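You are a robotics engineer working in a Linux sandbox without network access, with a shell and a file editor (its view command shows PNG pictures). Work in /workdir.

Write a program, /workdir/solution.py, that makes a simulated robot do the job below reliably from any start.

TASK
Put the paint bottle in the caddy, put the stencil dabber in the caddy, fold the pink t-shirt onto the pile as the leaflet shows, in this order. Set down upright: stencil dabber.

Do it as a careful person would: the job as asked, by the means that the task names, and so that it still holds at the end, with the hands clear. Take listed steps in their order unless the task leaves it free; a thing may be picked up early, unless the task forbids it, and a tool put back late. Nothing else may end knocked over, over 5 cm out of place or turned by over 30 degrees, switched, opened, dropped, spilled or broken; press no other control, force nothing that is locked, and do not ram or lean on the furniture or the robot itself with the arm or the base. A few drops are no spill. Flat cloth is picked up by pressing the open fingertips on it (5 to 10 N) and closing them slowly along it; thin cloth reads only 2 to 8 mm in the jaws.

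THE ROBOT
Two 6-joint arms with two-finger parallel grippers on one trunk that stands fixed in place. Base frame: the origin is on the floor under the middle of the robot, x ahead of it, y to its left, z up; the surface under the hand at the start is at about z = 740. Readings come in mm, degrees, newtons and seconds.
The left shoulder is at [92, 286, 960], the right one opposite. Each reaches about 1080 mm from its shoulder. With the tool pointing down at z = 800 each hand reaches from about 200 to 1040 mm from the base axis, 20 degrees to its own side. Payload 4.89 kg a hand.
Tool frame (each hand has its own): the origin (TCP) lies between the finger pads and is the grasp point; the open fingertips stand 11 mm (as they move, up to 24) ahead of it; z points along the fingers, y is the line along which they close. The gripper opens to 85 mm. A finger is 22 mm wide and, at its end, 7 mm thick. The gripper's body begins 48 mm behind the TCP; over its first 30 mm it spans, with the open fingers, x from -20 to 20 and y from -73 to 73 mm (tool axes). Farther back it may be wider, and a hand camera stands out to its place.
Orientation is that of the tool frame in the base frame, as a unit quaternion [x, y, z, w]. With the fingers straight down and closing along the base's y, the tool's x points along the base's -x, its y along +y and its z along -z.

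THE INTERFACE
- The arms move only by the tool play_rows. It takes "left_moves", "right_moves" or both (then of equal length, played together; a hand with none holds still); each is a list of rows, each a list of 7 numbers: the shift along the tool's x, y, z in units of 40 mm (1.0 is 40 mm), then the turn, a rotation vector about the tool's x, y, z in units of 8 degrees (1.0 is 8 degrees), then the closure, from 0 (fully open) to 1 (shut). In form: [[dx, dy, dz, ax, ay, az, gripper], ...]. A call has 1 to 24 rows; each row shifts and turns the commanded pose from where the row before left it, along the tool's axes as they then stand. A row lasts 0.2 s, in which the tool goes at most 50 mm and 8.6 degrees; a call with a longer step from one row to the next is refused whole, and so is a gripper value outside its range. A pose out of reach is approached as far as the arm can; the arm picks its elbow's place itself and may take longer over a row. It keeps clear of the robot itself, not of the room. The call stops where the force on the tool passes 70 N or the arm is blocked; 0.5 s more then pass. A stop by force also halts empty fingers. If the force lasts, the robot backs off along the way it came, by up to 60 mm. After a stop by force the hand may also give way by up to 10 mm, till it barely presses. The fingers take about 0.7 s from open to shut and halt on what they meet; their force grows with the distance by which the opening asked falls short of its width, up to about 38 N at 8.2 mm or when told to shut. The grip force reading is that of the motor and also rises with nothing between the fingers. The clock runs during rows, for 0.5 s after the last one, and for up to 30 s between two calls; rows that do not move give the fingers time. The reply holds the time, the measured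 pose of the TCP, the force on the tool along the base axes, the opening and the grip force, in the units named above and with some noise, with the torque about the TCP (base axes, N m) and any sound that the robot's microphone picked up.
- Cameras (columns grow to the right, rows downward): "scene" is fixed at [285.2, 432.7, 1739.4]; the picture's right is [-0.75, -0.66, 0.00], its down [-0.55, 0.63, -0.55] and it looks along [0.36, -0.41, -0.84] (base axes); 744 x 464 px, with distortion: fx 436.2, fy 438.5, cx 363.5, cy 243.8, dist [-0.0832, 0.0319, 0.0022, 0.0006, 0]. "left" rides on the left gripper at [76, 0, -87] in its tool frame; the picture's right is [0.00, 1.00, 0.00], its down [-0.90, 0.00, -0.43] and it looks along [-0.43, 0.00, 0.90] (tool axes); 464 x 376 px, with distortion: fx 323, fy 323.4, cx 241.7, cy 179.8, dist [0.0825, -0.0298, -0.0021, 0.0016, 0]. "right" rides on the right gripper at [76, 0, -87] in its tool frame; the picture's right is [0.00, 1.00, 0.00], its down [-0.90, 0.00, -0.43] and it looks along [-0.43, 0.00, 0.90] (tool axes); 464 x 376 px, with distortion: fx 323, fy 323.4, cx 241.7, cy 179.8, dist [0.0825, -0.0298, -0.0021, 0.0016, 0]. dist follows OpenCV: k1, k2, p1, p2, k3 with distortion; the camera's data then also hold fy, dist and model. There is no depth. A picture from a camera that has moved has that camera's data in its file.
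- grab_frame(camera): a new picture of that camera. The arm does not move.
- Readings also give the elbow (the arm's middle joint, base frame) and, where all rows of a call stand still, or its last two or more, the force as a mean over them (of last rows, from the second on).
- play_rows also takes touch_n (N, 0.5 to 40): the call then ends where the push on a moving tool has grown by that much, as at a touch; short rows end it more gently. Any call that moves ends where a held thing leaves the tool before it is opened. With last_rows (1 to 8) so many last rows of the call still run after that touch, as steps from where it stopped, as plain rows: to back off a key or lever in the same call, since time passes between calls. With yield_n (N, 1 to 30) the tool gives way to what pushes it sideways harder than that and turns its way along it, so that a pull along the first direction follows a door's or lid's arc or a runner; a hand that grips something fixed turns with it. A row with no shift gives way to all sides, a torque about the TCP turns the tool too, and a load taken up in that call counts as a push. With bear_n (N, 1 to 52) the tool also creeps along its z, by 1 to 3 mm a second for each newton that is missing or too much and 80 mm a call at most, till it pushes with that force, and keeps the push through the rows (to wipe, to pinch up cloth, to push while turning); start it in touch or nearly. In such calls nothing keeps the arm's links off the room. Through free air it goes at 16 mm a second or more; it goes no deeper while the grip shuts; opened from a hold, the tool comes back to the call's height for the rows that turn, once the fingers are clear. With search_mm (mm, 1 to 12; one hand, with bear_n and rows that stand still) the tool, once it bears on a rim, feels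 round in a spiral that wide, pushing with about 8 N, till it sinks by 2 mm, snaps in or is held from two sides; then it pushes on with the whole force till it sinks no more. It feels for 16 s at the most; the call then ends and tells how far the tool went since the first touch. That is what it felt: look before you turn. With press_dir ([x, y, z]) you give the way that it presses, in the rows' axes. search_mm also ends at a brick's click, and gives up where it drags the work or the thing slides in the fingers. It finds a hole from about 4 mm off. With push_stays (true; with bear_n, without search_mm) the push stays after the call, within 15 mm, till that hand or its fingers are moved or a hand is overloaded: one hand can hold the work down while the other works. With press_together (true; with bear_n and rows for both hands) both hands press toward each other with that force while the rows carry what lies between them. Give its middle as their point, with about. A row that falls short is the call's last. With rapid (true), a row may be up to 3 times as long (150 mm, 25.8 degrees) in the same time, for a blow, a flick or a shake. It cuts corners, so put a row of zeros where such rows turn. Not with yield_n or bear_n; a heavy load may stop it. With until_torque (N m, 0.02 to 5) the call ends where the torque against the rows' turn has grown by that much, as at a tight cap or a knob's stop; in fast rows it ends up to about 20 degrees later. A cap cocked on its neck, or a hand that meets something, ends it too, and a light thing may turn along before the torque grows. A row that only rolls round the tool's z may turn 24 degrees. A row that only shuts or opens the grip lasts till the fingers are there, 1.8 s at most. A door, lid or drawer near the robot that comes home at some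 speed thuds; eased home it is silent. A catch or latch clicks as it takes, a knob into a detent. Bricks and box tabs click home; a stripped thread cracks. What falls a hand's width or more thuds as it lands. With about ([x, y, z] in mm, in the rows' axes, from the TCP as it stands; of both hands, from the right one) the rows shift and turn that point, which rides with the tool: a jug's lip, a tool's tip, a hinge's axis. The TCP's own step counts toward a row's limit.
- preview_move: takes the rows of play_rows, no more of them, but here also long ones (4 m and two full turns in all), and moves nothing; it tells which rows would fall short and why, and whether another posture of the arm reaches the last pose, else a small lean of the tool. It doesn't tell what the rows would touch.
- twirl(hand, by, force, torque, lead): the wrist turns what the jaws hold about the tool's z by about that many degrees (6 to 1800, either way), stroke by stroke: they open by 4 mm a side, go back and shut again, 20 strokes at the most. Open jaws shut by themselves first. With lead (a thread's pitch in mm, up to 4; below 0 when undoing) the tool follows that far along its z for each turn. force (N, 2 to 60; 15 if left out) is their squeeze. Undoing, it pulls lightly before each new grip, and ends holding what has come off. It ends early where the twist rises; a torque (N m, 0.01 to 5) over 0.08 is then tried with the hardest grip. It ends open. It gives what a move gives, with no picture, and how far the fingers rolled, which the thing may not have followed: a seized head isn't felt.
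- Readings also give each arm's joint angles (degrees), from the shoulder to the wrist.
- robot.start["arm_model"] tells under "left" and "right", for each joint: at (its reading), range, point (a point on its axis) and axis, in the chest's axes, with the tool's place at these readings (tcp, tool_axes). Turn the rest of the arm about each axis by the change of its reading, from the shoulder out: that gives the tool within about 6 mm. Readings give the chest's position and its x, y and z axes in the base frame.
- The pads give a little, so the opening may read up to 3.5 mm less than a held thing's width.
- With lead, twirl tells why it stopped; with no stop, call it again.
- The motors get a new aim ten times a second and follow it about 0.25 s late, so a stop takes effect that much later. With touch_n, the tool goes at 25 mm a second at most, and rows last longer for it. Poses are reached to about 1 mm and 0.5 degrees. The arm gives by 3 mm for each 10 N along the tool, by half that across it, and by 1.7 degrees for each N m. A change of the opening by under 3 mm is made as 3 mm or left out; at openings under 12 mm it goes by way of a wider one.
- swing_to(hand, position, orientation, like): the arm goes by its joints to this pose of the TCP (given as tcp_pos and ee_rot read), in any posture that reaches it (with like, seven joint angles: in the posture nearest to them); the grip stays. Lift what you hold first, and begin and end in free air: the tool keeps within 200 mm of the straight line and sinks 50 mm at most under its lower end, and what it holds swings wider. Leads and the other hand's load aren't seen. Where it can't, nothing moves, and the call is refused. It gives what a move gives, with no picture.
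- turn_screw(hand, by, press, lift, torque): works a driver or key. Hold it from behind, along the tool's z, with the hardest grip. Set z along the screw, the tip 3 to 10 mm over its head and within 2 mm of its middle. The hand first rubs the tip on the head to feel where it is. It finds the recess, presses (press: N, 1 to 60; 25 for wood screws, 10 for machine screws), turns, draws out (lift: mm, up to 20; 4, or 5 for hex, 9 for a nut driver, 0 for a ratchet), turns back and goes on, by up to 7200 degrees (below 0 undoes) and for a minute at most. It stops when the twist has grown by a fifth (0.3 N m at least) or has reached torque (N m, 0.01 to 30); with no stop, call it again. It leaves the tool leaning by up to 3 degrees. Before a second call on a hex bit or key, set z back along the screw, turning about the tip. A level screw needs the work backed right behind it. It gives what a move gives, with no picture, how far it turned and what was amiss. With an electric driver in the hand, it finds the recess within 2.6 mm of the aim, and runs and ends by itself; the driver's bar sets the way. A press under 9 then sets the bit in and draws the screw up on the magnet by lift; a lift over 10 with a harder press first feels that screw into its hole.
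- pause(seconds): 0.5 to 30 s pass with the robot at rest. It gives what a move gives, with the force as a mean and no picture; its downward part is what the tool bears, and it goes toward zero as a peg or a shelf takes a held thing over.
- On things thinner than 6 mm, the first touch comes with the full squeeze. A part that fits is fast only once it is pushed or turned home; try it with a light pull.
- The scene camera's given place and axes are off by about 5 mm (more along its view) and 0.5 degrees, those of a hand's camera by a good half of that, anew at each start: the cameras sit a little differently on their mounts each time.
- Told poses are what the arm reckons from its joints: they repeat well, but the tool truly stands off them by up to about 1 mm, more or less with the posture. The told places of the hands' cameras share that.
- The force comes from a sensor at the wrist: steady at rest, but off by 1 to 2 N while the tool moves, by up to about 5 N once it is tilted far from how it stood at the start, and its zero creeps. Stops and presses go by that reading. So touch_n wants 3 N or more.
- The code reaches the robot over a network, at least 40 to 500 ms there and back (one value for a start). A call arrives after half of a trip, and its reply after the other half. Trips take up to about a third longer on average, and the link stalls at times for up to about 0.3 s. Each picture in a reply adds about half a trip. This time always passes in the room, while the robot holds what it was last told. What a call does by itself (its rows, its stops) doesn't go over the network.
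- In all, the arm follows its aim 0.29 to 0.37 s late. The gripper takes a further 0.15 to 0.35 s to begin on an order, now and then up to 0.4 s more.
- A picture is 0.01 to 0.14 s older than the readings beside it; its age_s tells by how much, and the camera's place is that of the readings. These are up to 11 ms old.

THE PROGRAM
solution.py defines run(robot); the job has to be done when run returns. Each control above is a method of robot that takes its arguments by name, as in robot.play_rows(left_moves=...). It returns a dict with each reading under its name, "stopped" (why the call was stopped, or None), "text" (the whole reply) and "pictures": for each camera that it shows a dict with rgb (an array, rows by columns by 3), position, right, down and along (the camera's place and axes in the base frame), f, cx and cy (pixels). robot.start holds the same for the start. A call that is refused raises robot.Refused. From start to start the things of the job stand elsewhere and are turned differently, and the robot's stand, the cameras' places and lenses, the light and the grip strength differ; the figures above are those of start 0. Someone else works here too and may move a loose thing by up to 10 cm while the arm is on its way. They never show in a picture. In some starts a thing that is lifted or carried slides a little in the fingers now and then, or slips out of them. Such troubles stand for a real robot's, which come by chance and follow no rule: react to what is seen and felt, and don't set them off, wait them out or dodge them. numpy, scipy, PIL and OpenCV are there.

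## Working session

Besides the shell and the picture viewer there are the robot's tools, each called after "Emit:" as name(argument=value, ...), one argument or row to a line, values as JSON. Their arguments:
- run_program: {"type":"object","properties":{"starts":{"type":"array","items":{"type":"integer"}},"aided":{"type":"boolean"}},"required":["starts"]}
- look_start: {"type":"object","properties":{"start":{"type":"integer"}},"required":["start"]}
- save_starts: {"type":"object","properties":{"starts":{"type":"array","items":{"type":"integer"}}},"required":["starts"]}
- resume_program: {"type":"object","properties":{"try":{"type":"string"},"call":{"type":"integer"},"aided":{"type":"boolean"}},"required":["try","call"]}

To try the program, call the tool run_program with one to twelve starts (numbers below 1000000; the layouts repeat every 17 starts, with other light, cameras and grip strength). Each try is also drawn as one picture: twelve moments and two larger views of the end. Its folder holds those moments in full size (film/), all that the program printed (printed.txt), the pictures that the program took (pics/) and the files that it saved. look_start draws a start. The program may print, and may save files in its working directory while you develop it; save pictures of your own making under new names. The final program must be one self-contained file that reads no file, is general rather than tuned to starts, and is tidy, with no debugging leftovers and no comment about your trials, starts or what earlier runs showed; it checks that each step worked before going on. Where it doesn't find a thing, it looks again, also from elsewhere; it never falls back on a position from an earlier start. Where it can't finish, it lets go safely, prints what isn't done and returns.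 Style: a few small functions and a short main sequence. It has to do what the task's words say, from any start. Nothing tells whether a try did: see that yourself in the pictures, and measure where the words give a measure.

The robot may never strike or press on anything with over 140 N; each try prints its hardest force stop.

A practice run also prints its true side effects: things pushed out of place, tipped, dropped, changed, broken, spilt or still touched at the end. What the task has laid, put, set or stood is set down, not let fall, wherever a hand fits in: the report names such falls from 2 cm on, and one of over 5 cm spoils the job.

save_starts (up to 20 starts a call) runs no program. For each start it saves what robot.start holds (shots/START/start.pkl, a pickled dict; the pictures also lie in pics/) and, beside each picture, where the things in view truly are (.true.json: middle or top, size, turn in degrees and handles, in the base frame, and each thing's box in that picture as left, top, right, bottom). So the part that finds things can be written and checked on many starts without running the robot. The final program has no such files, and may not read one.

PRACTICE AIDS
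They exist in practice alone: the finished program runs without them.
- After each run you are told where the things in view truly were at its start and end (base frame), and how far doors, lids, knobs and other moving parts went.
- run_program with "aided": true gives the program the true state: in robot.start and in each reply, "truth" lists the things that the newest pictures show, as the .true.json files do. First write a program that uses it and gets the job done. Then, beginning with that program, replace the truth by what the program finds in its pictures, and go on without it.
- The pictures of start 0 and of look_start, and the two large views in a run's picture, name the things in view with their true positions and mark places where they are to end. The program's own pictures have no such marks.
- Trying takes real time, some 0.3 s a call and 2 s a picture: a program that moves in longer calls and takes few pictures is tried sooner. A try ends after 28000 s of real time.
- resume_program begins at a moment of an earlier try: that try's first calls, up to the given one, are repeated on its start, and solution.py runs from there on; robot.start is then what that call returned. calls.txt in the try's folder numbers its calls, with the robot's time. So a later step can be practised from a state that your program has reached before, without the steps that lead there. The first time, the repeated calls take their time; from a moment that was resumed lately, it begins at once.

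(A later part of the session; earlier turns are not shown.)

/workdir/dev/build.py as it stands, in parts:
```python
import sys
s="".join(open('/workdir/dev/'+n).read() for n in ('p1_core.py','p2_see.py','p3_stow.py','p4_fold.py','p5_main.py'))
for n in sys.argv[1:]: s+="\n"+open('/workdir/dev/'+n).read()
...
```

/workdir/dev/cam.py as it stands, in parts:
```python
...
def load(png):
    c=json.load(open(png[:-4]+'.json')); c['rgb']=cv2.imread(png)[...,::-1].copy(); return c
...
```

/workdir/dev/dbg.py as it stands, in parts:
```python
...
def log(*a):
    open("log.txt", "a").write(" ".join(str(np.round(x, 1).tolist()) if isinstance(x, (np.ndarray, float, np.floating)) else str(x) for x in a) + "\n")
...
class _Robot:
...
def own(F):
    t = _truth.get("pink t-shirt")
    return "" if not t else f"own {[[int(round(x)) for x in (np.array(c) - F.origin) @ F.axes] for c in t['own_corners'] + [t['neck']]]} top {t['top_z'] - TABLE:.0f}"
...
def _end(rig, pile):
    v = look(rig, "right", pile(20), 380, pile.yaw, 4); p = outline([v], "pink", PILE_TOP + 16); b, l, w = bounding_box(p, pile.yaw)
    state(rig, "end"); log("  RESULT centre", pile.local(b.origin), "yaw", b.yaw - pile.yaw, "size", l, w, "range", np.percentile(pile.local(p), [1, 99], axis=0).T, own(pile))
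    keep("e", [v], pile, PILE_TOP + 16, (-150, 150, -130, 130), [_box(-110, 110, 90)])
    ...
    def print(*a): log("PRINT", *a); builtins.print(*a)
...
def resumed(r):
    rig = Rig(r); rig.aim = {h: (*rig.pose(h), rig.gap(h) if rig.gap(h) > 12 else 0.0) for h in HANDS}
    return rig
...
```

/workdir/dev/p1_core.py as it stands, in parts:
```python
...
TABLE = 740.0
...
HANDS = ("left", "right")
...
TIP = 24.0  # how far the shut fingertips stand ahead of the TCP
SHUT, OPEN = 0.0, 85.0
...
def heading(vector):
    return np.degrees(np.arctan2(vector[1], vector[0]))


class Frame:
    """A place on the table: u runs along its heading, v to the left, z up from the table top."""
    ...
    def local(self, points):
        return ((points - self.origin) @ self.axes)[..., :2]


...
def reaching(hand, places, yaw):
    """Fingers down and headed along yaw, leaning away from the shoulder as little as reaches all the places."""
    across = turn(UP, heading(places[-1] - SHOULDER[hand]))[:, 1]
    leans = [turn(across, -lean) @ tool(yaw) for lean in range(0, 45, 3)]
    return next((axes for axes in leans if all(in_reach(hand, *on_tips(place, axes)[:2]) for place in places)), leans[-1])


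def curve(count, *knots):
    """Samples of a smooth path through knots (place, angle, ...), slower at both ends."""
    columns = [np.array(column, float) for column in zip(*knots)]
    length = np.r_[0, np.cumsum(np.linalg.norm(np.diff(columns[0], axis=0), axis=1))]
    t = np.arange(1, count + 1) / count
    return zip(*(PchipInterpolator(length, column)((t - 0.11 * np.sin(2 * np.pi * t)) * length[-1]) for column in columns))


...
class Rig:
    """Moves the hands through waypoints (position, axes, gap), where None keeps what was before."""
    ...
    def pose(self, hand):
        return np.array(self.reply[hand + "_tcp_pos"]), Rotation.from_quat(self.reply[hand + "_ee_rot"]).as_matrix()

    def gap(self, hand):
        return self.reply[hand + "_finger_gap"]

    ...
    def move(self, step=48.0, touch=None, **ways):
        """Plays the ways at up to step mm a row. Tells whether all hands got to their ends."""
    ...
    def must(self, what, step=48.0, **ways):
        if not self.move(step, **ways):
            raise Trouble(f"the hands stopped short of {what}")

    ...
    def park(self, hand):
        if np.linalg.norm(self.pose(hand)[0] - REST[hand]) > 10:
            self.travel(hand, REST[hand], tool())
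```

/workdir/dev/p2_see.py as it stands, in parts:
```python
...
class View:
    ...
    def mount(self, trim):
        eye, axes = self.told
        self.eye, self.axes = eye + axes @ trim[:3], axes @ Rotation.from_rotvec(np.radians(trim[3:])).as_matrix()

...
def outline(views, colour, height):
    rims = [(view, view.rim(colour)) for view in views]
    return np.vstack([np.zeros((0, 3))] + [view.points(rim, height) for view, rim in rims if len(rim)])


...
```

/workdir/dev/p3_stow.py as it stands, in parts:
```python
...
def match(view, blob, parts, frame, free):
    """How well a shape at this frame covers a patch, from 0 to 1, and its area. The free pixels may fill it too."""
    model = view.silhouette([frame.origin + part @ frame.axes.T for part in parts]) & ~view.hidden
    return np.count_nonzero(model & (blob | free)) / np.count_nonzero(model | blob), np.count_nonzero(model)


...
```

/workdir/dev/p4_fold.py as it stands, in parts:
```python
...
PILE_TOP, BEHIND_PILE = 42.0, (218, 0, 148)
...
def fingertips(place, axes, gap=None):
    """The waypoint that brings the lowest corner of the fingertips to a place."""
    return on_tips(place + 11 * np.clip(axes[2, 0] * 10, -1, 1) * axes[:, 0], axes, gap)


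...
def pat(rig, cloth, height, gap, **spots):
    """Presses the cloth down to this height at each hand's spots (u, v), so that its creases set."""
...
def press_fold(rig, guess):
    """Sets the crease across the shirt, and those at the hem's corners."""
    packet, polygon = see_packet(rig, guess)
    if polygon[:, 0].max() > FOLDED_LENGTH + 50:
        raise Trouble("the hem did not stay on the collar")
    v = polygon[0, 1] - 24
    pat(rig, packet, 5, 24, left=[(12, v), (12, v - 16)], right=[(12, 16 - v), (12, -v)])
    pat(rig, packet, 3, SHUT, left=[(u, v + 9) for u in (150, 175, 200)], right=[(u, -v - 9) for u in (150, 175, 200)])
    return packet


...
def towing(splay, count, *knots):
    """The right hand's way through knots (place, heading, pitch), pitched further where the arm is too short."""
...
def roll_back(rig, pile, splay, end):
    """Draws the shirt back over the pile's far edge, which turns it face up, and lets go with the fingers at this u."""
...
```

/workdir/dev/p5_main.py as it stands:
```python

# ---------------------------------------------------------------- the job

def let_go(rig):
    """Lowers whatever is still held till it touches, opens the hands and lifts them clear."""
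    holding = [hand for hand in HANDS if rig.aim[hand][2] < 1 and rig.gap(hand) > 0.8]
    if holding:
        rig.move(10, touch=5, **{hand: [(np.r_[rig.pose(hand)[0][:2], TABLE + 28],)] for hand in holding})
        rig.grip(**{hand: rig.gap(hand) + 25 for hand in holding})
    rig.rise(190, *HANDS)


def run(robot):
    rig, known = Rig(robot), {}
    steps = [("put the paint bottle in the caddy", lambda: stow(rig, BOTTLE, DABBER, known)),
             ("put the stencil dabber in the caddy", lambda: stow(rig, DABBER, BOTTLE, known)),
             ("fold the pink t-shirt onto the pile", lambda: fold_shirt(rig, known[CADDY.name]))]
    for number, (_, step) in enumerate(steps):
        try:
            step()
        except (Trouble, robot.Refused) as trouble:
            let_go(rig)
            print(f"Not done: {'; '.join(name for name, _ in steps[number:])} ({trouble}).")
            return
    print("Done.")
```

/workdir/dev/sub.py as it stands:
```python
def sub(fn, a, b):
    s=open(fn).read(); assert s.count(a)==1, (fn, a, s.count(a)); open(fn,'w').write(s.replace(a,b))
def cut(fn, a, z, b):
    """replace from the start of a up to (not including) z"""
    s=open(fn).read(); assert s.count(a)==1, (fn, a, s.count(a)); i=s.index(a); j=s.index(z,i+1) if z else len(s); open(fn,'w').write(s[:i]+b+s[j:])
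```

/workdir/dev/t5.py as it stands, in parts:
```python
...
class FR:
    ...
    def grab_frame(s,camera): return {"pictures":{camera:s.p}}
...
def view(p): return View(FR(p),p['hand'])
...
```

```bash
cd /workdir
grep -h "trim" runs/055_start{8,10,14,11}/log.txt | cut -c1-120; cat dev/sub.py; cat dev/build.py
cd dev; python3 - <<'E'
from sub import *
sub("p4_fold.py", '''    v = polygon[0, 1] - 24
    pat(rig, packet, 5, 24, left=[(12, v), (12, v - 16)], right=[(12, 16 - v), (12, -v)])
    pat(rig, packet, 3, SHUT, left=[(u, v + 9) for u in (150, 175, 200)], right=[(u, -v - 9) for u in (150, 175, 200)])
''', '''    v = polygon[0, 1] - 24
    pat(rig, packet, 5, 24, right=[(12, v), (12, v - 16), (12, 16 - v), (12, -v)])
    pat(rig, packet, 3, SHUT, right=[(u, side * (v + 9)) for side in (-1, 1) for u in (150, 175, 200)])
''')
E
cat > v13.py <<'E'
CASES = {8: dict(packet=Frame([521.8,-113.1], 0.0), hang=29, pitch=42, splay=3, pile=Frame([807.6,-581.5], 18.2), trim=[-3.54, -1.57, -2.85, -0.13, -0.26, 0.19], length=219.3),
         10: dict(packet=Frame([469.5,-131.6], 0.4), hang=30, pitch=42, splay=3, pile=Frame([795.5,-554.1], 14.2), trim=[0]*6, length=222),
         14: dict(packet=Frame([472.4,-138.2], 1.2), hang=28, pitch=42, splay=3, pile=Frame([748.3,-682.4], 1.9), trim=[0]*6, length=219.8)}
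def trace(rig, yaw, tag):
    t = _truth["pink t-shirt"]; pos, axes = rig.pose("right"); tip = pos + TIP * axes[:, 2]
    c = np.array(t["own_corners"] + [t["neck"]]); F = Frame(tip, heading(c[4] - tip)); q = np.round((c - F.origin) @ F.axes).astype(int)
    log(f"    T {tag} lead {(yaw - F.yaw + 180) % 360 - 180:.0f} neck {q[4][0]},z{q[4][2]} hem {q[0][0]},{q[0][1]} {q[1][0]},{q[1][1]} off {(q[0][1] + q[1][1]) / 2} sl {(q[2][1] + q[3][1]) / 2}")
def traced(rig, splay, count, every, *knots):
    way = towing(splay, count, *knots); yaws = [y for _, y, _ in curve(count, *knots)]
    for k in range(0, count, every):
        rig.must("x", right=way[k:k + every]); trace(rig, yaws[min(k + every, count) - 1], k + every)
def variant(r):
    rig = resumed(r); pos = rig.pose("right")[0]
    c = min(CASES.values(), key=lambda c: np.linalg.norm(c["packet"](12)[:2] - pos[:2])); rig.trim["right"] = np.array(c["trim"])
    rig.robot.grab_frame(camera="scene")
    brink, pile, pitch, splay = Frame(c["packet"](c["hang"]), c["packet"].yaw), c["pile"], c["pitch"], c["splay"]
    trace(rig, brink.yaw, "start")
    tow2(rig, brink, pile, pitch, splay)
    log("    H towed", own(pile))
    roll_back(rig, pile, splay, c["hang"] + 2 - c["length"] / 2)
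    _end(rig, pile)
def tow2(rig, brink, pile, pitch, splay):
    ahead, back = brink.yaw, pile.yaw + 180
    lifted = brink(50, 0, 140), ahead, 78
    traced(rig, splay, 10, 10, (brink(-4, 0, 6), ahead, pitch), (brink(15, 0, 90), ahead, max(pitch, 62)), lifted)
    traced(rig, splay, 64, 4, lifted, (brink(65, -45, 143), ahead + 45, 83), (brink(110, -110, 145), ahead + 95, 85),
        (pile(-30, 150, 148), back - 82, 85), (pile(-20, 10, 165), back - 82, 85), (pile(10, -36, 170), back - 50, 87),
        (pile(70, -24, 165), back - 4, 94), (pile(170, -2, 150), back, 118), (pile(*BEHIND_PILE), back, 126))
E
python3 build.py dbg.py v13.py
```

```text
  frame [618.4, -105.6] -3.8 trim [-3.69, -1.48, -2.88, -0.1, -0.26, 0.22] own [[1, -166, 2], [1, 167, 2], [348, 252, 3]
  frame [544.4, -129.9] 0.0 trim [0.71, 1.08, 2.82, -0.33, -0.04, 0.03] own [[0, -167, 2], [1, 166, 2], [347, 252, 3], [
  frame [543.0, -249.5] 0.3 trim [0.52, -0.66, 3.88, -0.2, -0.05, -0.19] own [[0, -167, 2], [1, 166, 2], [347, 253, 3], 
  frame [566.2, -123.0] -0.5 trim [1.28, -0.1, -5.12, -0.37, 0.15, -0.26] own [[0, -168, 2], [0, 165, 2], [347, 251, 3],
def sub(fn, a, b):
    s=open(fn).read(); assert s.count(a)==1, (fn, a, s.count(a)); open(fn,'w').write(s.replace(a,b))
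def cut(fn, a, z, b):
    """replace from the start of a up to (not including) z"""
    s=open(fn).read(); assert s.count(a)==1, (fn, a, s.count(a)); i=s.index(a); j=s.index(z,i+1) if z else len(s); open(fn,'w').write(s[:i]+b+s[j:])
import sys
s="".join(open('/workdir/dev/'+n).read() for n in ('p1_core.py','p2_see.py','p3_stow.py','p4_fold.py','p5_main.py'))
for n in sys.argv[1:]: s+="\n"+open('/workdir/dev/'+n).read()
compile(s,'solution.py','exec'); open('/workdir/solution.py','w').write(s); print(len(s.splitlines()),'lines')
1149 lines
```

```bash
cd /workdir/dev; sed -i 's/trim=\[0\]\*6, length=222/trim=[0.71, 1.08, 2.82, -0.33, -0.04, 0.03], length=222/; s/trim=\[0\]\*6, length=219.8/trim=[0.52, -0.66, 3.88, -0.2, -0.05, -0.19], length=219.8/' v13.py; python3 build.py dbg.py v13.py
```

```text
1149 lines
```

Emit:
resume_program(
  try="055_start8",
  call=225,
  aided=true,
)

```text
start 8: the program ran to its end; ended at 417 s after 26 calls; force stops 0; side effects: none; picture: runs/056_start8/film.png
truly, at the start (base frame, mm): paint bottle middle [735.0, 200.0, 782.0], turned -16.0 degrees; caddy top [854.0, 248.0, 744.0], turned -109.0 degrees; stencil dabber middle [746.0, 131.0, 768.0], turned 115.0 degrees; pink t-shirt middle [850.0, -121.0, 742.0], its own corners (two of the hem, then the upper outer ends) [[608.0, -271.0, 742.0], [630.0, 61.0, 742.0], [982.0, 123.0, 743.0], [947.0, -380.0, 743.0]], the middle of its top edge [1052.0, -134.0, 742.0], 100% lying open; caddy middle [854.0, 248.0, 757.0], turned -109.0 degrees
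truly, at the end (base frame, mm): paint bottle middle [881.0, 238.0, 786.0], turned -64.0 degrees; caddy top [854.0, 248.0, 744.0], turned -109.0 degrees; stencil dabber middle [824.0, 258.0, 772.0], turned -147.0 degrees; pink t-shirt middle [797.0, -583.0, 795.0], its own corners (two of the hem, then the upper outer ends) [[880.0, -507.0, 789.0], [901.0, -562.0, 790.0], [792.0, -528.0, 805.0], [844.0, -632.0, 798.0]], the middle of its top edge [909.0, -556.0, 788.0], 26% lying open; folded green t-shirt middle [810.0, -580.0, 771.0], turned -72.0 degrees; folded green t-shirt middle [812.0, -584.0, 750.0], turned -75.0 degrees
```

```bash
/workdir/dev/R
```

```text
runs/056_start8
    T start lead -2 neck 172,z2 hem 170,-31 172,24 off -3.5 sl -1.5
    T 10 lead -1 neck 74,z2 hem 73,-31 75,25 off -3.0 sl -0.5
    T 4 lead 4 neck 66,z2 hem 61,-30 69,25 off -2.5 sl 3.0
    T 8 lead 6 neck 57,z2 hem 51,-30 59,25 off -2.5 sl 3.5
    T 12 lead 7 neck 53,z2 hem 48,-30 56,25 off -2.5 sl 3.0
    T 16 lead 5 neck 53,z2 hem 50,-30 56,25 off -2.5 sl 1.0
    T 20 lead 0 neck 57,z2 hem 55,-30 59,25 off -2.5 sl 0.5
    T 24 lead 2 neck 54,z2 hem 53,-30 56,26 off -2.0 sl -0.5
    T 28 lead 3 neck 53,z2 hem 51,-29 55,25 off -2.0 sl -0.5
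    T 32 lead 0 neck 47,z2 hem 45,-31 49,25 off -3.0 sl -0.5
    T 36 lead 1 neck 74,z2 hem 73,-34 75,24 off -5.0 sl -1.0
    T 40 lead 6 neck 93,z43 hem 93,-37 91,23 off -7.0 sl -1.0
    T 44 lead 21 neck 86,z43 hem 85,-37 86,22 off -7.5 sl 1.5
    T 48 lead 6 neck 101,z43 hem 102,-37 101,22 off -7.5 sl 0.0
    T 52 lead 0 neck 107,z43 hem 108,-37 106,23 off -7.0 sl -0.5
    T 56 lead 0 neck 105,z43 hem 105,-37 105,23 off -7.0 sl 1.0
    T 60 lead 5 neck 29,z2 hem 35,-38 48,5 off -16.5 sl -1.0
    T 64 lead 4 neck 43,z2 hem 48,-37 64,4 off -16.5 sl 0.0
    H towed own [[173,41,3],[154,0,1],[235,54,70],[223,-55,55],[175,3,2]] top 177
[back_off] c22 t=410 real=777 r [722,-608,813] F=-2.4 gap=4.4
  tilt 40.1
[end] c26 t=417 real=797 r [820,-577,1015] F=-0.6 gap=85.2
  RESULT centre [-1.2,3.2] yaw 1.3 size 226.5 191.7 range [[-114.1,109.2],[-92.5,100.3]] own [[92,48,49],[95,-11,50],[2,56,65],[19,-59,58],[104,-7,48]] top 82
```

```bash
cd /workdir/dev; python3 - <<'E'
from sub import *
cut("v13.py", "    traced(rig, splay, 64, 4, lifted", None, '''    traced(rig, splay, 56, 28, lifted, (brink(65, -45, 143), ahead + 45, 83), (brink(110, -110, 145), ahead + 95, 85),
        (pile(-30, 150, 148), back - 82, 85), (pile(-20, 10, 165), back - 82, 85), (pile(10, -36, 170), back - 50, 87),
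        (pile(70, -24, 165), back - 4, 94), (pile(170, -2, 150), back, 118))
    traced(rig, splay, 16, 2, (pile(170, -2, 150), back, 118), (pile(200, 0, 134), back, 124), (pile(220, 0, 105), back, 126))
    traced(rig, splay, 6, 2, (pile(220, 0, 105), back, 126), (pile(*BEHIND_PILE), back, 126))
''')
sub("v13.py", 'log(f"    T {tag} lead', 'log(f"    T {tag} z{tip[2]-TABLE:.0f} lead')
E
python3 build.py dbg.py v13.py
```

```text
1151 lines
```

Emit:
resume_program(
  try="055_start8",
  call=225,
  aided=true,
)

```text
start 8: the program ran to its end; ended at 419 s after 25 calls; force stops 0; side effects: none; picture: runs/057_start8/film.png
truly, at the start (base frame, mm): paint bottle middle [735.0, 200.0, 782.0], turned -16.0 degrees; caddy top [854.0, 248.0, 744.0], turned -109.0 degrees; stencil dabber middle [746.0, 131.0, 768.0], turned 115.0 degrees; pink t-shirt middle [850.0, -121.0, 742.0], its own corners (two of the hem, then the upper outer ends) [[608.0, -271.0, 742.0], [630.0, 61.0, 742.0], [982.0, 123.0, 743.0], [947.0, -380.0, 743.0]], the middle of its top edge [1052.0, -134.0, 742.0], 100% lying open; caddy middle [854.0, 248.0, 757.0], turned -109.0 degrees
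truly, at the end (base frame, mm): paint bottle middle [881.0, 238.0, 786.0], turned -64.0 degrees; caddy top [854.0, 248.0, 744.0], turned -109.0 degrees; stencil dabber middle [824.0, 258.0, 772.0], turned -147.0 degrees; pink t-shirt middle [798.0, -584.0, 794.0], its own corners (two of the hem, then the upper outer ends) [[884.0, -512.0, 789.0], [904.0, -565.0, 790.0], [793.0, -529.0, 804.0], [845.0, -632.0, 797.0]], the middle of its top edge [909.0, -556.0, 789.0], 27% lying open; folded green t-shirt middle [810.0, -580.0, 771.0], turned -72.0 degrees; folded green t-shirt middle [812.0, -584.0, 750.0], turned -75.0 degrees
```

```bash
/workdir/dev/R
```

```text
runs/057_start8
    T start z11 lead -2 neck 172,z2 hem 170,-31 172,24 off -3.5 sl -1.5
    T 10 z140 lead -1 neck 74,z2 hem 73,-31 75,25 off -3.0 sl -0.5
    T 28 z147 lead 1 neck 53,z2 hem 51,-30 56,25 off -2.5 sl 0.5
    T 56 z151 lead -2 neck 107,z43 hem 107,-37 105,23 off -7.0 sl -0.5
    T 2 z148 lead -2 neck 109,z43 hem 109,-37 108,23 off -7.0 sl -0.5
    T 4 z147 lead -1 neck 109,z43 hem 109,-38 108,22 off -8.0 sl 0.0
    T 6 z142 lead -1 neck 108,z43 hem 108,-38 108,22 off -8.0 sl 0.0
    T 8 z133 lead 1 neck 60,z2 hem 65,-37 72,5 off -16.0 sl -0.5
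    T 10 z124 lead 1 neck 68,z2 hem 73,-38 80,5 off -16.5 sl 0.5
    T 12 z115 lead 1 neck 73,z2 hem 78,-38 85,4 off -17.0 sl 0.0
    T 14 z108 lead 1 neck 77,z2 hem 80,-38 88,4 off -17.0 sl 0.0
    T 16 z105 lead 0 neck 78,z2 hem 82,-38 90,4 off -17.0 sl 1.0
    T 2 z116 lead 1 neck 77,z2 hem 82,-38 89,4 off -17.0 sl -0.5
    T 4 z138 lead 3 neck 54,z2 hem 59,-38 66,4 off -17.0 sl -1.0
    T 6 z147 lead 3 neck 48,z2 hem 53,-39 62,3 off -18.0 sl -0.5
    H towed own [[167,42,4],[155,0,2],[232,56,70],[222,-55,55],[170,3,2]] top 177
[back_off] c21 t=411 real=239 r [722,-608,812] F=-2.6 gap=4.4
  tilt 39.5
[end] c25 t=419 real=260 r [820,-578,1015] F=-0.1 gap=85.2
  RESULT centre [-1.7,2.9] yaw 0.5 size 223.8 190.7 range [[-113.4,109.8],[-92.2,98.6]] own [[94,42,49],[97,-14,50],[3,54,64],[20,-60,57],[104,-7,49]] top 80
```

```bash
cd /workdir; python3 - <<'E'
import cv2,numpy as np,glob
A=[cv2.imread(sorted(glob.glob(f'runs/{d}/e[0-9]*.png'))[-1]) for d in ('056_start8','057_start8')]
cv2.imwrite('/tmp/m.png',cv2.resize(np.hstack(A),None,fx=2,fy=2,interpolation=cv2.INTER_CUBIC))
E
```

```text
(no output)
```

View /tmp/m.png

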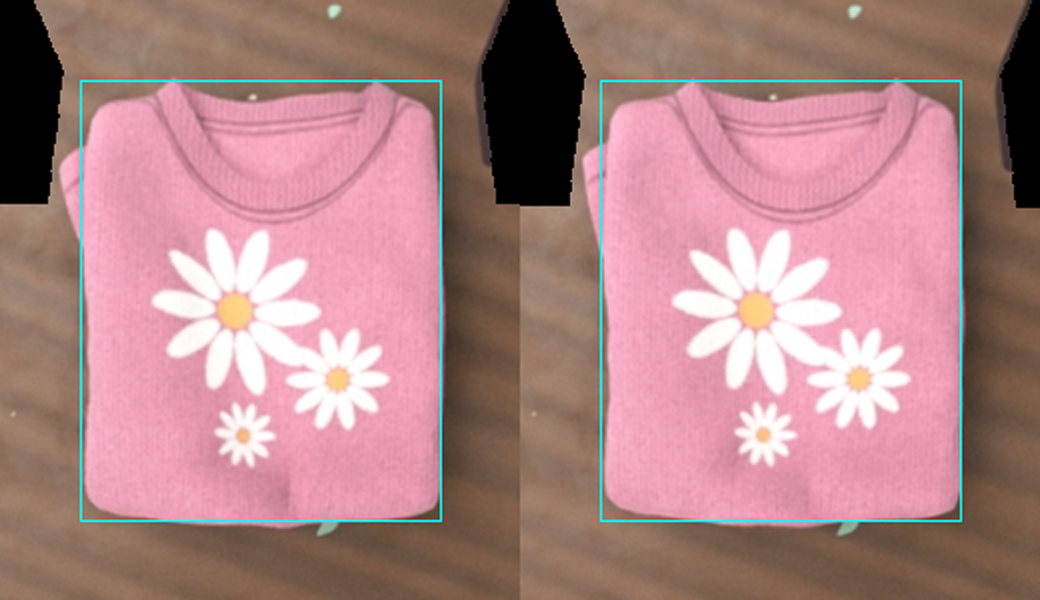

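```bash
cd /workdir; python3 - <<'E'
import cv2,numpy as np,glob
T=[cv2.imread(sorted(glob.glob(f'runs/055_start{d}/t[0-9]*.png'))[-1]) for d in (1,6,8,10,11,14,16)]
P=[cv2.imread(sorted(glob.glob(f'runs/055_start{d}/p[0-9]*.png'))[-1])[:,10:250] for d in (1,6,8,10,11,14,16)]
cv2.imwrite('/tmp/m.png',np.vstack([np.hstack(T),np.hstack(P)]))
E
```

```text
(no output)
```

View /tmp/m.png

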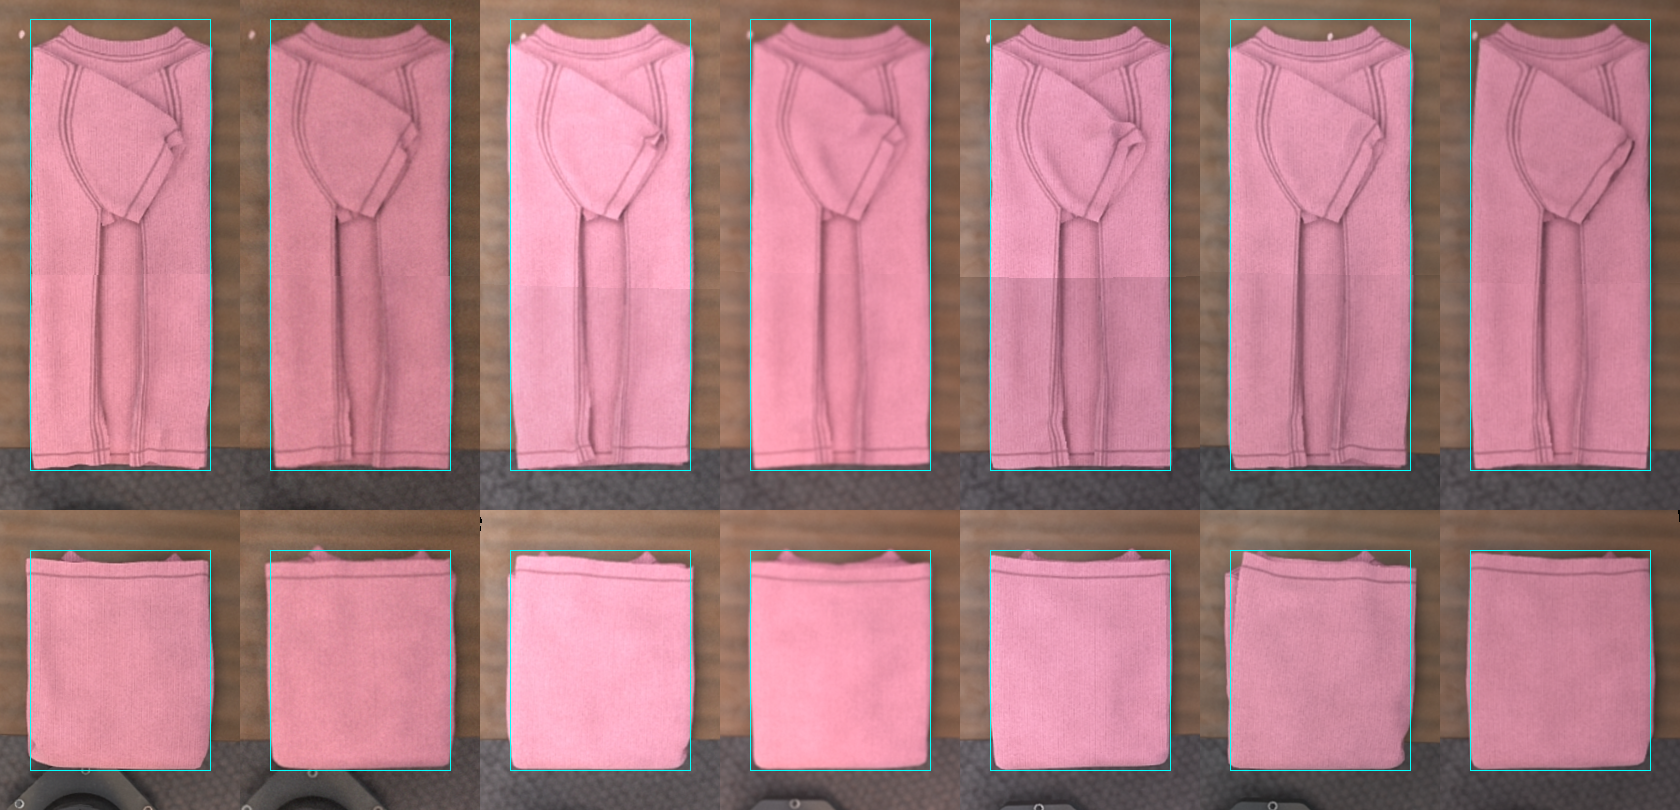

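```bash
cd /workdir; cat > /tmp/a.py <<'E'
import pickle,glob,re,numpy as np,sys
for d in sorted(glob.glob('runs/055_start*'))+sorted(glob.glob('runs/044_start*')):
    S=pickle.load(open(d+'/store.pkl','rb')); L=open(d+'/log.txt').read().splitlines()
    k=[i for i,l in enumerate(L) if l.startswith('[take_end')][0]
    m=[l for l in L[:k] if l.startswith('  cloth')][-1]; x,y,yaw=map(float,re.match(r'  cloth \[(.*), (.*)\] (\S+)',m).groups())
    c,s=np.cos(np.radians(yaw)),np.sin(np.radians(yaw)); R=np.array([[c,-s],[s,c]])
    i=[i for i,p in enumerate(S) if p['tag'].startswith('take_end')][0]
    out=[]
    for p in (S[i-1],S[i],S[i+1]):
        t=[t for t in p['truth'] if t['name']=='pink t-shirt'][0]; q=(np.array(t['own_corners']+[t['neck']])[:,:2]-[x,y])@R
        out.append(f"hem {q[0][1]:4.0f},{q[1][1]:3.0f} du {q[1][0]-q[0][0]:3.0f} sl {(q[2][1]+q[3][1])/2:3.0f} n {q[4][1]:3.0f}")
    print(d[5:].ljust(12),' | '.join(out), L[k][10:28])
E
python3 /tmp/a.py
```

```text
Traceback (most recent call last):
  File "/tmp/a.py", line 5, in <module>
    m=[l for l in L[:k] if l.startswith('  cloth')][-1]; x,y,yaw=map(float,re.match(r'  cloth \[(.*), (.*)\] (\S+)',m).groups())
                                                         ^^^^^^^
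ValueError: could not convert string to float: '477.8, -131.8] 0.3 size 447.7 183.0 own [[5, -18, 6], [8, 18, 13], [346, -60, 15], [342, 60, 11], [433, -3'
```

```bash
cd /workdir; sed -i 's/cloth \\\[(\.\*), (\.\*)\\\] /cloth \\[(\\S*), (\\S*)\\] /' /tmp/a.py; python3 /tmp/a.py
```

```text
055_start0   hem  -18, 18 du   3 sl   0 n  -2 | hem  -15, 17 du   1 sl   2 n   1 | hem  -19, 27 du  -9 sl   2 n   1 (42, 3) hang 21] c
055_start1   hem  -20, 21 du   1 sl   3 n  -3 | hem  -17, 20 du   3 sl   1 n  -4 | hem  -26, 23 du  -2 sl   1 n  -4 (54, 3) hang 21] c
055_start10  hem  -19, 19 du   1 sl   0 n  -3 | hem  -16, 19 du   1 sl   5 n   3 | hem  -22, 21 du  -1 sl   5 n   3 (42, 3) hang 19] c
055_start11  hem  -23, 22 du   0 sl   1 n  -2 | hem  -20, 20 du  -1 sl   1 n  -2 | hem  -24, 22 du   2 sl  -0 n  -2 (42, 3) hang 20] c
055_start12  hem  -13, 24 du  -4 sl   3 n   4 | hem  -12, 21 du  -2 sl   6 n   8 | hem  -18, 22 du   1 sl   6 n   7 (42, 3) hang 18] c
055_start13  hem  -20, 29 du  -1 sl   2 n   2 | hem  -16, 21 du   2 sl   4 n   6 | hem  -38, 23 du   2 sl   4 n   5 (50, 3) hang 20] c
055_start14  hem  -20, 26 du  -2 sl  -0 n   3 | hem  -20, 23 du   4 sl   8 n  16 | hem  -35, 23 du   6 sl   9 n  15 (42, 3) hang 18] c
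055_start16  hem  -18, 19 du   0 sl  -1 n   0 | hem  -14, 18 du   4 sl  -1 n   3 | hem  -22, 22 du  -2 sl  -1 n   2 (42, 3) hang 20] c
055_start2   hem  -20, 17 du  -0 sl   1 n  -4 | hem  -14, 18 du  -6 sl  -2 n  -8 | hem  -23, 19 du   1 sl  -2 n  -9 (42, 3) hang 20] c
055_start3   hem  -23, 17 du  -1 sl   5 n  -3 | hem  -19, 14 du   0 sl   5 n  -2 | hem  -26, 16 du   0 sl   4 n  -2 (42, 10) hang 21] 
055_start6   hem  -19, 22 du   8 sl   3 n  -4 | hem  -16, 19 du   3 sl  -2 n  -9 | hem  -24, 37 du -17 sl  -2 n  -9 (54, -4) hang 21] 
055_start8   hem  -17, 17 du   1 sl  -0 n   4 | hem  -14, 21 du  11 sl   2 n   8 | hem  -23, 32 du  -3 sl   2 n   7 (42, 3) hang 20] c
044_start1   hem  -20, 17 du   1 sl   3 n  -4 | hem  -17, 14 du  -2 sl  -0 n  -7 | hem  -24, 22 du  -0 sl   0 n  -7 (54, 3) hang 19] c
044_start11  hem  -18, 24 du  -0 sl   2 n  -3 | hem  -16, 20 du  -0 sl   6 n   2 | hem  -24, 21 du   1 sl   6 n   2 (42, 3) hang 22] c
044_start13  hem  -17, 16 du  -6 sl  -3 n   1 | hem  -15, 14 du  -1 sl  -5 n  -1 | hem  -22, 21 du   0 sl  -6 n  -1 (50, 3) hang 19] c
044_start15  hem  -25, 16 du   1 sl   1 n  -1 | hem  -23, 13 du  -2 sl  -0 n  -4 | hem  -28, 24 du  -4 sl  -1 n  -4 (42, 3) hang 21] c
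044_start3   hem  -18, 26 du  -1 sl   1 n   1 | hem  -16, 23 du   3 sl   0 n   2 | hem  -23, 26 du   3 sl   0 n   2 (42, 3) hang 20] c
044_start5   hem  -23, 25 du   0 sl  -3 n  -3 | hem  -20, 24 du   5 sl  -4 n  -4 | hem  -26, 25 du   0 sl  -5 n  -5 (42, 3) hang 21] c
044_start6   hem  -23, 14 du   3 sl   3 n  -1 | hem  -19, 13 du   8 sl  -2 n  -6 | hem  -27, 21 du  -5 sl  -2 n  -7 (54, 3) hang 19] c
044_start7   hem  -19, 19 du   1 sl  -2 n   4 | hem  -18, 16 du  -3 sl  -2 n   4 | hem  -21, 21 du   2 sl  -2 n   5 (42, 3) hang 19] c
044_start8   hem  -25, 20 du  -3 sl  -1 n   4 | hem  -21, 21 du   3 sl   3 n  10 | hem  -24, 22 du   1 sl   3 n  11 (42, 3) hang 20] c
044_start9   hem  -18, 21 du  -1 sl   1 n   4 | hem  -16, 20 du  -2 sl  -1 n   1 | hem  -24, 25 du   3 sl  -2 n   1 (54, 3) hang 17] c
```

```bash
cd /workdir; cat > /tmp/b.py <<'E'
import pickle,glob,re,numpy as np,sys,cv2
ims=[]
for d in ['runs/055_start%d'%k for k in (1,6,8,14,3,13)]:
    S=pickle.load(open(d+'/store.pkl','rb'))
    i=[i for i,p in enumerate(S) if p['tag'].startswith('take_end')][0]
    ims.append(S[i]['rgb'][...,::-1])
cv2.imwrite('/tmp/m.png',cv2.resize(np.vstack([np.hstack(ims[:3]),np.hstack(ims[3:])]),None,fx=0.8,fy=0.8,interpolation=cv2.INTER_AREA))
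E
python3 /tmp/b.py; cat dev/t7.py | head -30
```

```text
from t5 import *
import glob
from multiprocessing import Pool
def job(f):
    S=pickle.load(open(f,'rb')); out=[]; seen=set()
    for k,p in enumerate(S):
        if p['hand']!='left' or p['gap']<80: continue
        key=tuple(np.round(p['pose'][0]/15))+tuple(tuple(t['centre']) for t in p['truth'] if t['name'] in (BOTTLE.name,DABBER.name) and 'centre' in t)
        if key in seen: continue
        seen.add(key); v=view(p)
        for th in (BOTTLE,DABBER,CADDY):
            t=truth(p,th.name); r=sight(v,th)
            if not t:
                if r: out.append((f,k,th.name,None,r.upright,r.score,999))
                continue
            px=v.pixels(np.array([t['centre']],float))[0].round().astype(int)
            vis=60<px[0]<404 and 60<px[1]<316 and not v.hidden[px[1]-50:px[1]+50,px[0]-50:px[0]+50].any()
            up=t.get('tilt',0)<20
            if not r:
                if vis: out.append((f,k,th.name,up,None,0,0))
                continue
            c=r.frame() if r.upright else r.frame(42 if th is BOTTLE else 28)
            out.append((f,k,th.name,up,r.upright,r.score,np.linalg.norm(c[:2]-t["centre"][:2]),int(np.linalg.norm(v.eye[:2]-t["centre"][:2]))))
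    return out
fs=[f for a in sys.argv[1:] for f in sorted(glob.glob(f'/workdir/runs/{a}_start*/store.pkl'))]
R=sum(Pool(8).map(job,fs),[])
for th in (BOTTLE,DABBER,CADDY):
    for up in (True,False):
        q=[r for r in R if r[2]==th.name and r[3]==up and r[4]==up]
        if q: print(th.name,up,len(q),'score',np.percentile([r[5] for r in q],[0,5,50]).round(2),'err',np.percentile([r[6] for r in q],[50,95,100]).round(1))
```

View /tmp/m.png

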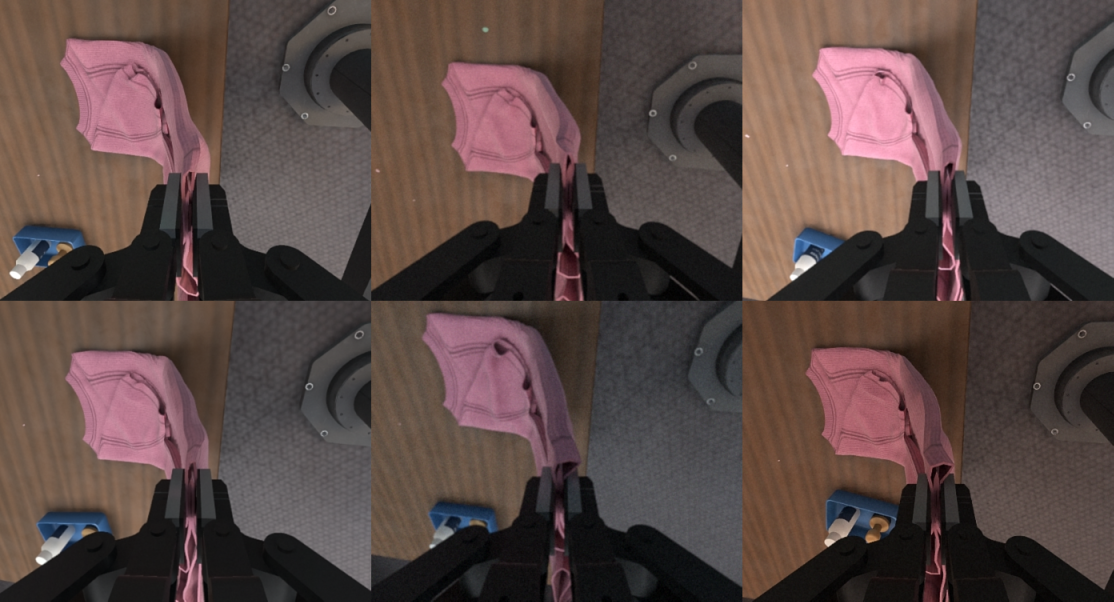

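```bash
cd /workdir/dev; head -30 t5.py; cat > t8.py <<'E'
from t5 import *
import glob,re
for d in sorted(glob.glob('/workdir/runs/055_start*'))+sorted(glob.glob('/workdir/runs/044_start*')):
    S=pickle.load(open(d+'/store.pkl','rb')); L=open(d+'/log.txt').read().splitlines()
    k=[i for i,l in enumerate(L) if l.startswith('[take_end')][0]
    m=[l for l in L[:k] if l.startswith('  cloth')][-1]; x,y,yaw=map(float,re.match(r'  cloth \[(\S*), (\S*)\] (\S+)',m).groups())
    brink=Frame(Frame((x,y),yaw)(20),yaw); i=[i for i,p in enumerate(S) if p['tag'].startswith('take_end')][0]; p=S[i]
    vw=view(p); vw.mount(p['trim']); u,v=brink.local(outline([vw],"pink",4)).T
    top=np.percentile(np.r_[0, u[(np.abs(v) < 80) & (u > 190)]], 98)
    t=[t for t in p['truth'] if t['name']=='pink t-shirt'][0]; q=brink.local(np.array(t['own_corners']+[t['neck']],float))
    o=[]
    for a,b in ((65,25),(90,50)):
        s=v[(u>top-a)&(u<top-b)]; o.append((round((s.min()+s.max())/2),round(np.ptp(s))))
    s=v[(u>top-8)]; o.append((round((s.min()+s.max())/2),round(np.ptp(s))))
    print(d[14:].ljust(12), 'neck',q[4].round(),'sl',round((q[2][1]+q[3][1])/2),'top',round(top),o)
E
python3 t8.py
```

```text
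import pickle,sys,numpy as np,cv2
exec("".join(open('/workdir/dev/'+n).read() for n in ('p1_core.py','p2_see.py','p3_stow.py')))
class FR:
    def __init__(s,p): s.p=p; s.robot=s; s.load={h:[] for h in HANDS}; s.trim={h:np.zeros(6) for h in HANDS}
    def grab_frame(s,camera): return {"pictures":{camera:s.p}}
    def pose(s,h): return s.p['pose']
    def gap(s,h): return s.p['gap']
def view(p): return View(FR(p),p['hand'])
def truth(p,name):
    return next((t for t in p['truth'] if t['name']==name and 'centre' in t),None)
if __name__=='__main__':
    tiles=[]
    for s in (0,1,3,7,10):
        S=pickle.load(open(f'/workdir/runs/029_start{s}/store.pkl','rb'))
        for th,zl in ((BOTTLE,775),(DABBER,766)):
            got=[]
            for k,p in enumerate(S):
                t=truth(p,th.name)
                if not t or t['centre'][2]>zl: continue
                v=view(p); px=v.pixels(np.array([t['centre']],float))[0]
                if not(50<px[0]<414 and 50<px[1]<300): continue
                key=tuple((px//40).astype(int))
                if key in got or len(got)>=3: continue
                got.append(key)
                if len(got)==1: print(s,t)
                r=sight(v,th)
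                im=cv2.getRectSubPix(p['rgb'][...,::-1].copy(),(120,120),tuple(map(float,px)))
                m=np.dstack([v.masks['foam'],v.masks[th.name],v.hidden]).astype(np.uint8)*255
                m=cv2.getRectSubPix(m,(120,120),tuple(map(float,px)))
                tile=cv2.resize(np.hstack([im,m]),None,fx=1.5,fy=1.5,interpolation=cv2.INTER_CUBIC)
055_start0   neck [239.   1.] sl 2 top 254 [(4, 183), (4, 182), (0, 124)]
055_start1   neck [234.  -4.] sl 1 top 247 [(-1, 184), (0, 184), (-3, 123)]
055_start10  neck [243.   3.] sl 5 top 256 [(8, 184), (8, 184), (6, 129)]
055_start11  neck [236.  -2.] sl 1 top 251 [(2, 185), (4, 186), (0, 125)]
055_start12  neck [234.   8.] sl 6 top 248 [(6, 183), (6, 186), (4, 120)]
055_start13  neck [236.   6.] sl 4 top 251 [(5, 185), (5, 186), (5, 122)]
055_start14  neck [232.  16.] sl 8 top 248 [(12, 189), (12, 189), (12, 122)]
055_start16  neck [234.   3.] sl -1 top 249 [(1, 177), (1, 178), (2, 125)]
055_start2   neck [237.  -8.] sl -2 top 251 [(-2, 185), (-1, 185), (-6, 124)]
055_start3   neck [239.  -2.] sl 5 top 252 [(2, 181), (3, 182), (-1, 126)]
055_start6   neck [237.  -9.] sl -2 top 251 [(-3, 188), (-3, 186), (-9, 123)]
055_start8   neck [234.   8.] sl 2 top 250 [(5, 188), (5, 189), (6, 124)]
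044_start1   neck [233.  -7.] sl 0 top 248 [(0, 187), (-1, 185), (-6, 120)]
044_start11  neck [238.   2.] sl 6 top 252 [(8, 187), (7, 188), (4, 123)]
044_start13  neck [236.  -1.] sl -5 top 250 [(0, 190), (0, 190), (-1, 126)]
044_start15  neck [238.  -4.] sl 0 top 254 [(1, 189), (0, 189), (-3, 123)]
044_start3   neck [236.   2.] sl 0 top 250 [(4, 182), (4, 184), (4, 126)]
044_start5   neck [237.  -4.] sl -4 top 252 [(0, 183), (1, 183), (-3, 125)]
044_start6   neck [235.  -6.] sl -2 top 248 [(-3, 190), (-4, 190), (-6, 124)]
044_start7   neck [236.   4.] sl -2 top 250 [(1, 188), (1, 189), (2, 123)]
044_start8   neck [238.  10.] sl 3 top 254 [(6, 185), (6, 185), (9, 125)]
044_start9   neck [234.   1.] sl -1 top 248 [(-1, 180), (-1, 182), (-2, 125)]
```

```bash
cd /workdir/dev; cat > v14.py <<'E'
def variant(r):
    rig = Rig(r); cloth = Frame((525.7, -133.6), 1.5); v = 66.9
    def dabs(hand, spot, heights, gap):
        return [fingertips(cloth(*spot, 60 + z), reaching(hand, [cloth(*spot, 61)], cloth.yaw), gap) for z in heights]
    def show(ok):
        log(ok, [(np.round(rig.pose(h)[0], 1).tolist(), rig.reply[h + "_contact_force"], rig.gap(h)) for h in HANDS], [l for l in rig.reply["text"].splitlines() if not l.startswith(("clock", "left_", "right_", "chest"))])
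    rig.park("left")
    show(rig.move(left=dabs("left", (12, v), (110, 56), 24), right=dabs("right", (12, 16 - v), (110, 56), 24)))
    show(rig.move(left=dabs("left", (12, v - 16), (56, 110), 24), right=dabs("right", (12, -v), (56, 110), 24)))
    w = dict(left=dabs("left", (150, v + 9), (110, 56), 0), right=dabs("right", (150, -v - 9), (110, 56), 0))
    log([np.round(x[-1][0], 1).tolist() for x in w.values()])
    show(rig.move(**w))
    show(rig.move(left=[()], right=[()]))
E
python3 build.py dbg.py v14.py
```

```text
1134 lines
```

Emit:
run_program(
  starts=[0],
  aided=true,
)

```text
start 0: the program ran to its end; ended at 9 s after 5 calls; force stops 0; side effects: none; picture: runs/058_start0/film.png
truly, at the start (base frame, mm): paint bottle middle [562.0, 117.0, 782.0], turned -47.0 degrees; caddy top [738.0, 243.0, 744.0], turned -56.0 degrees; stencil dabber middle [591.0, 323.0, 768.0], turned 76.0 degrees; pink t-shirt middle [752.0, -125.0, 742.0], its own corners (two of the hem, then the upper outer ends) [[526.0, -298.0, 742.0], [516.0, 35.0, 742.0], [859.0, 130.0, 743.0], [874.0, -374.0, 743.0]], the middle of its top edge [955.0, -119.0, 742.0], 100% lying open; caddy middle [738.0, 243.0, 757.0], turned -56.0 degrees
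truly, at the end (base frame, mm): paint bottle middle [562.0, 117.0, 782.0], turned -47.0 degrees; caddy top [738.0, 243.0, 744.0], turned -56.0 degrees; stencil dabber middle [591.0, 323.0, 768.0], turned 76.0 degrees; pink t-shirt middle [752.0, -125.0, 742.0], its own corners (two of the hem, then the upper outer ends) [[526.0, -298.0, 742.0], [516.0, 35.0, 742.0], [859.0, 130.0, 743.0], [874.0, -374.0, 743.0]], the middle of its top edge [955.0, -119.0, 742.0], 100% lying open; caddy middle [738.0, 243.0, 757.0], turned -56.0 degrees; folded green t-shirt middle [691.0, -555.0, 771.0], turned -61.0 degrees; folded green t-shirt middle [694.0, -567.0, 750.0], turned -64.0 degrees; leaflet middle [1118.0, -249.0, 873.0], turned -84.0 degrees
```

```bash
cd /workdir; cat $(ls -d runs/* | tail -1)/log.txt
```

```text
True [([535.0, -62.6, 881.2], [-4.6, 16.8, 3.0], 24.0), ([540.4, -188.9, 879.4], [4.3, -17.5, -2.5], 23.0)] ["left joints allow a turn about the tool's z of: [210.0, -140.0]", "right joints allow a turn about the tool's z of: [160.0, -180.0]"]
True [([536.0, -79.9, 934.0], [-10.3, 34.1, 4.9], 23.7), ([541.0, -204.0, 932.5], [11.3, -35.1, -6.6], 22.7)] ["left joints allow a turn about the tool's z of: [210.0, -130.0]", "right joints allow a turn about the tool's z of: [160.0, -180.0]"]
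[[673.7, -53.8, 880.0], [677.6, -205.5, 880.0]]
False [([674.1, -55.3, 878.7], [0.1, -0.2, -0.1], 0.0), ([675.1, -196.5, 885.6], [-0.8, 0.3, -0.3], 0.0)] ["left joints allow a turn about the tool's z of: [200.0, -140.0]", "right joints allow a turn about the tool's z of: [160.0, -180.0]"]
True [([674.1, -55.3, 878.9], [-0.2, 0.2, 0.2], 0.0), ([675.0, -196.5, 885.0], [-0.2, 0.3, -0.1], 0.0)] ["left joints allow a turn about the tool's z of: [200.0, -140.0]", "right joints allow a turn about the tool's z of: [160.0, -180.0]"]
```

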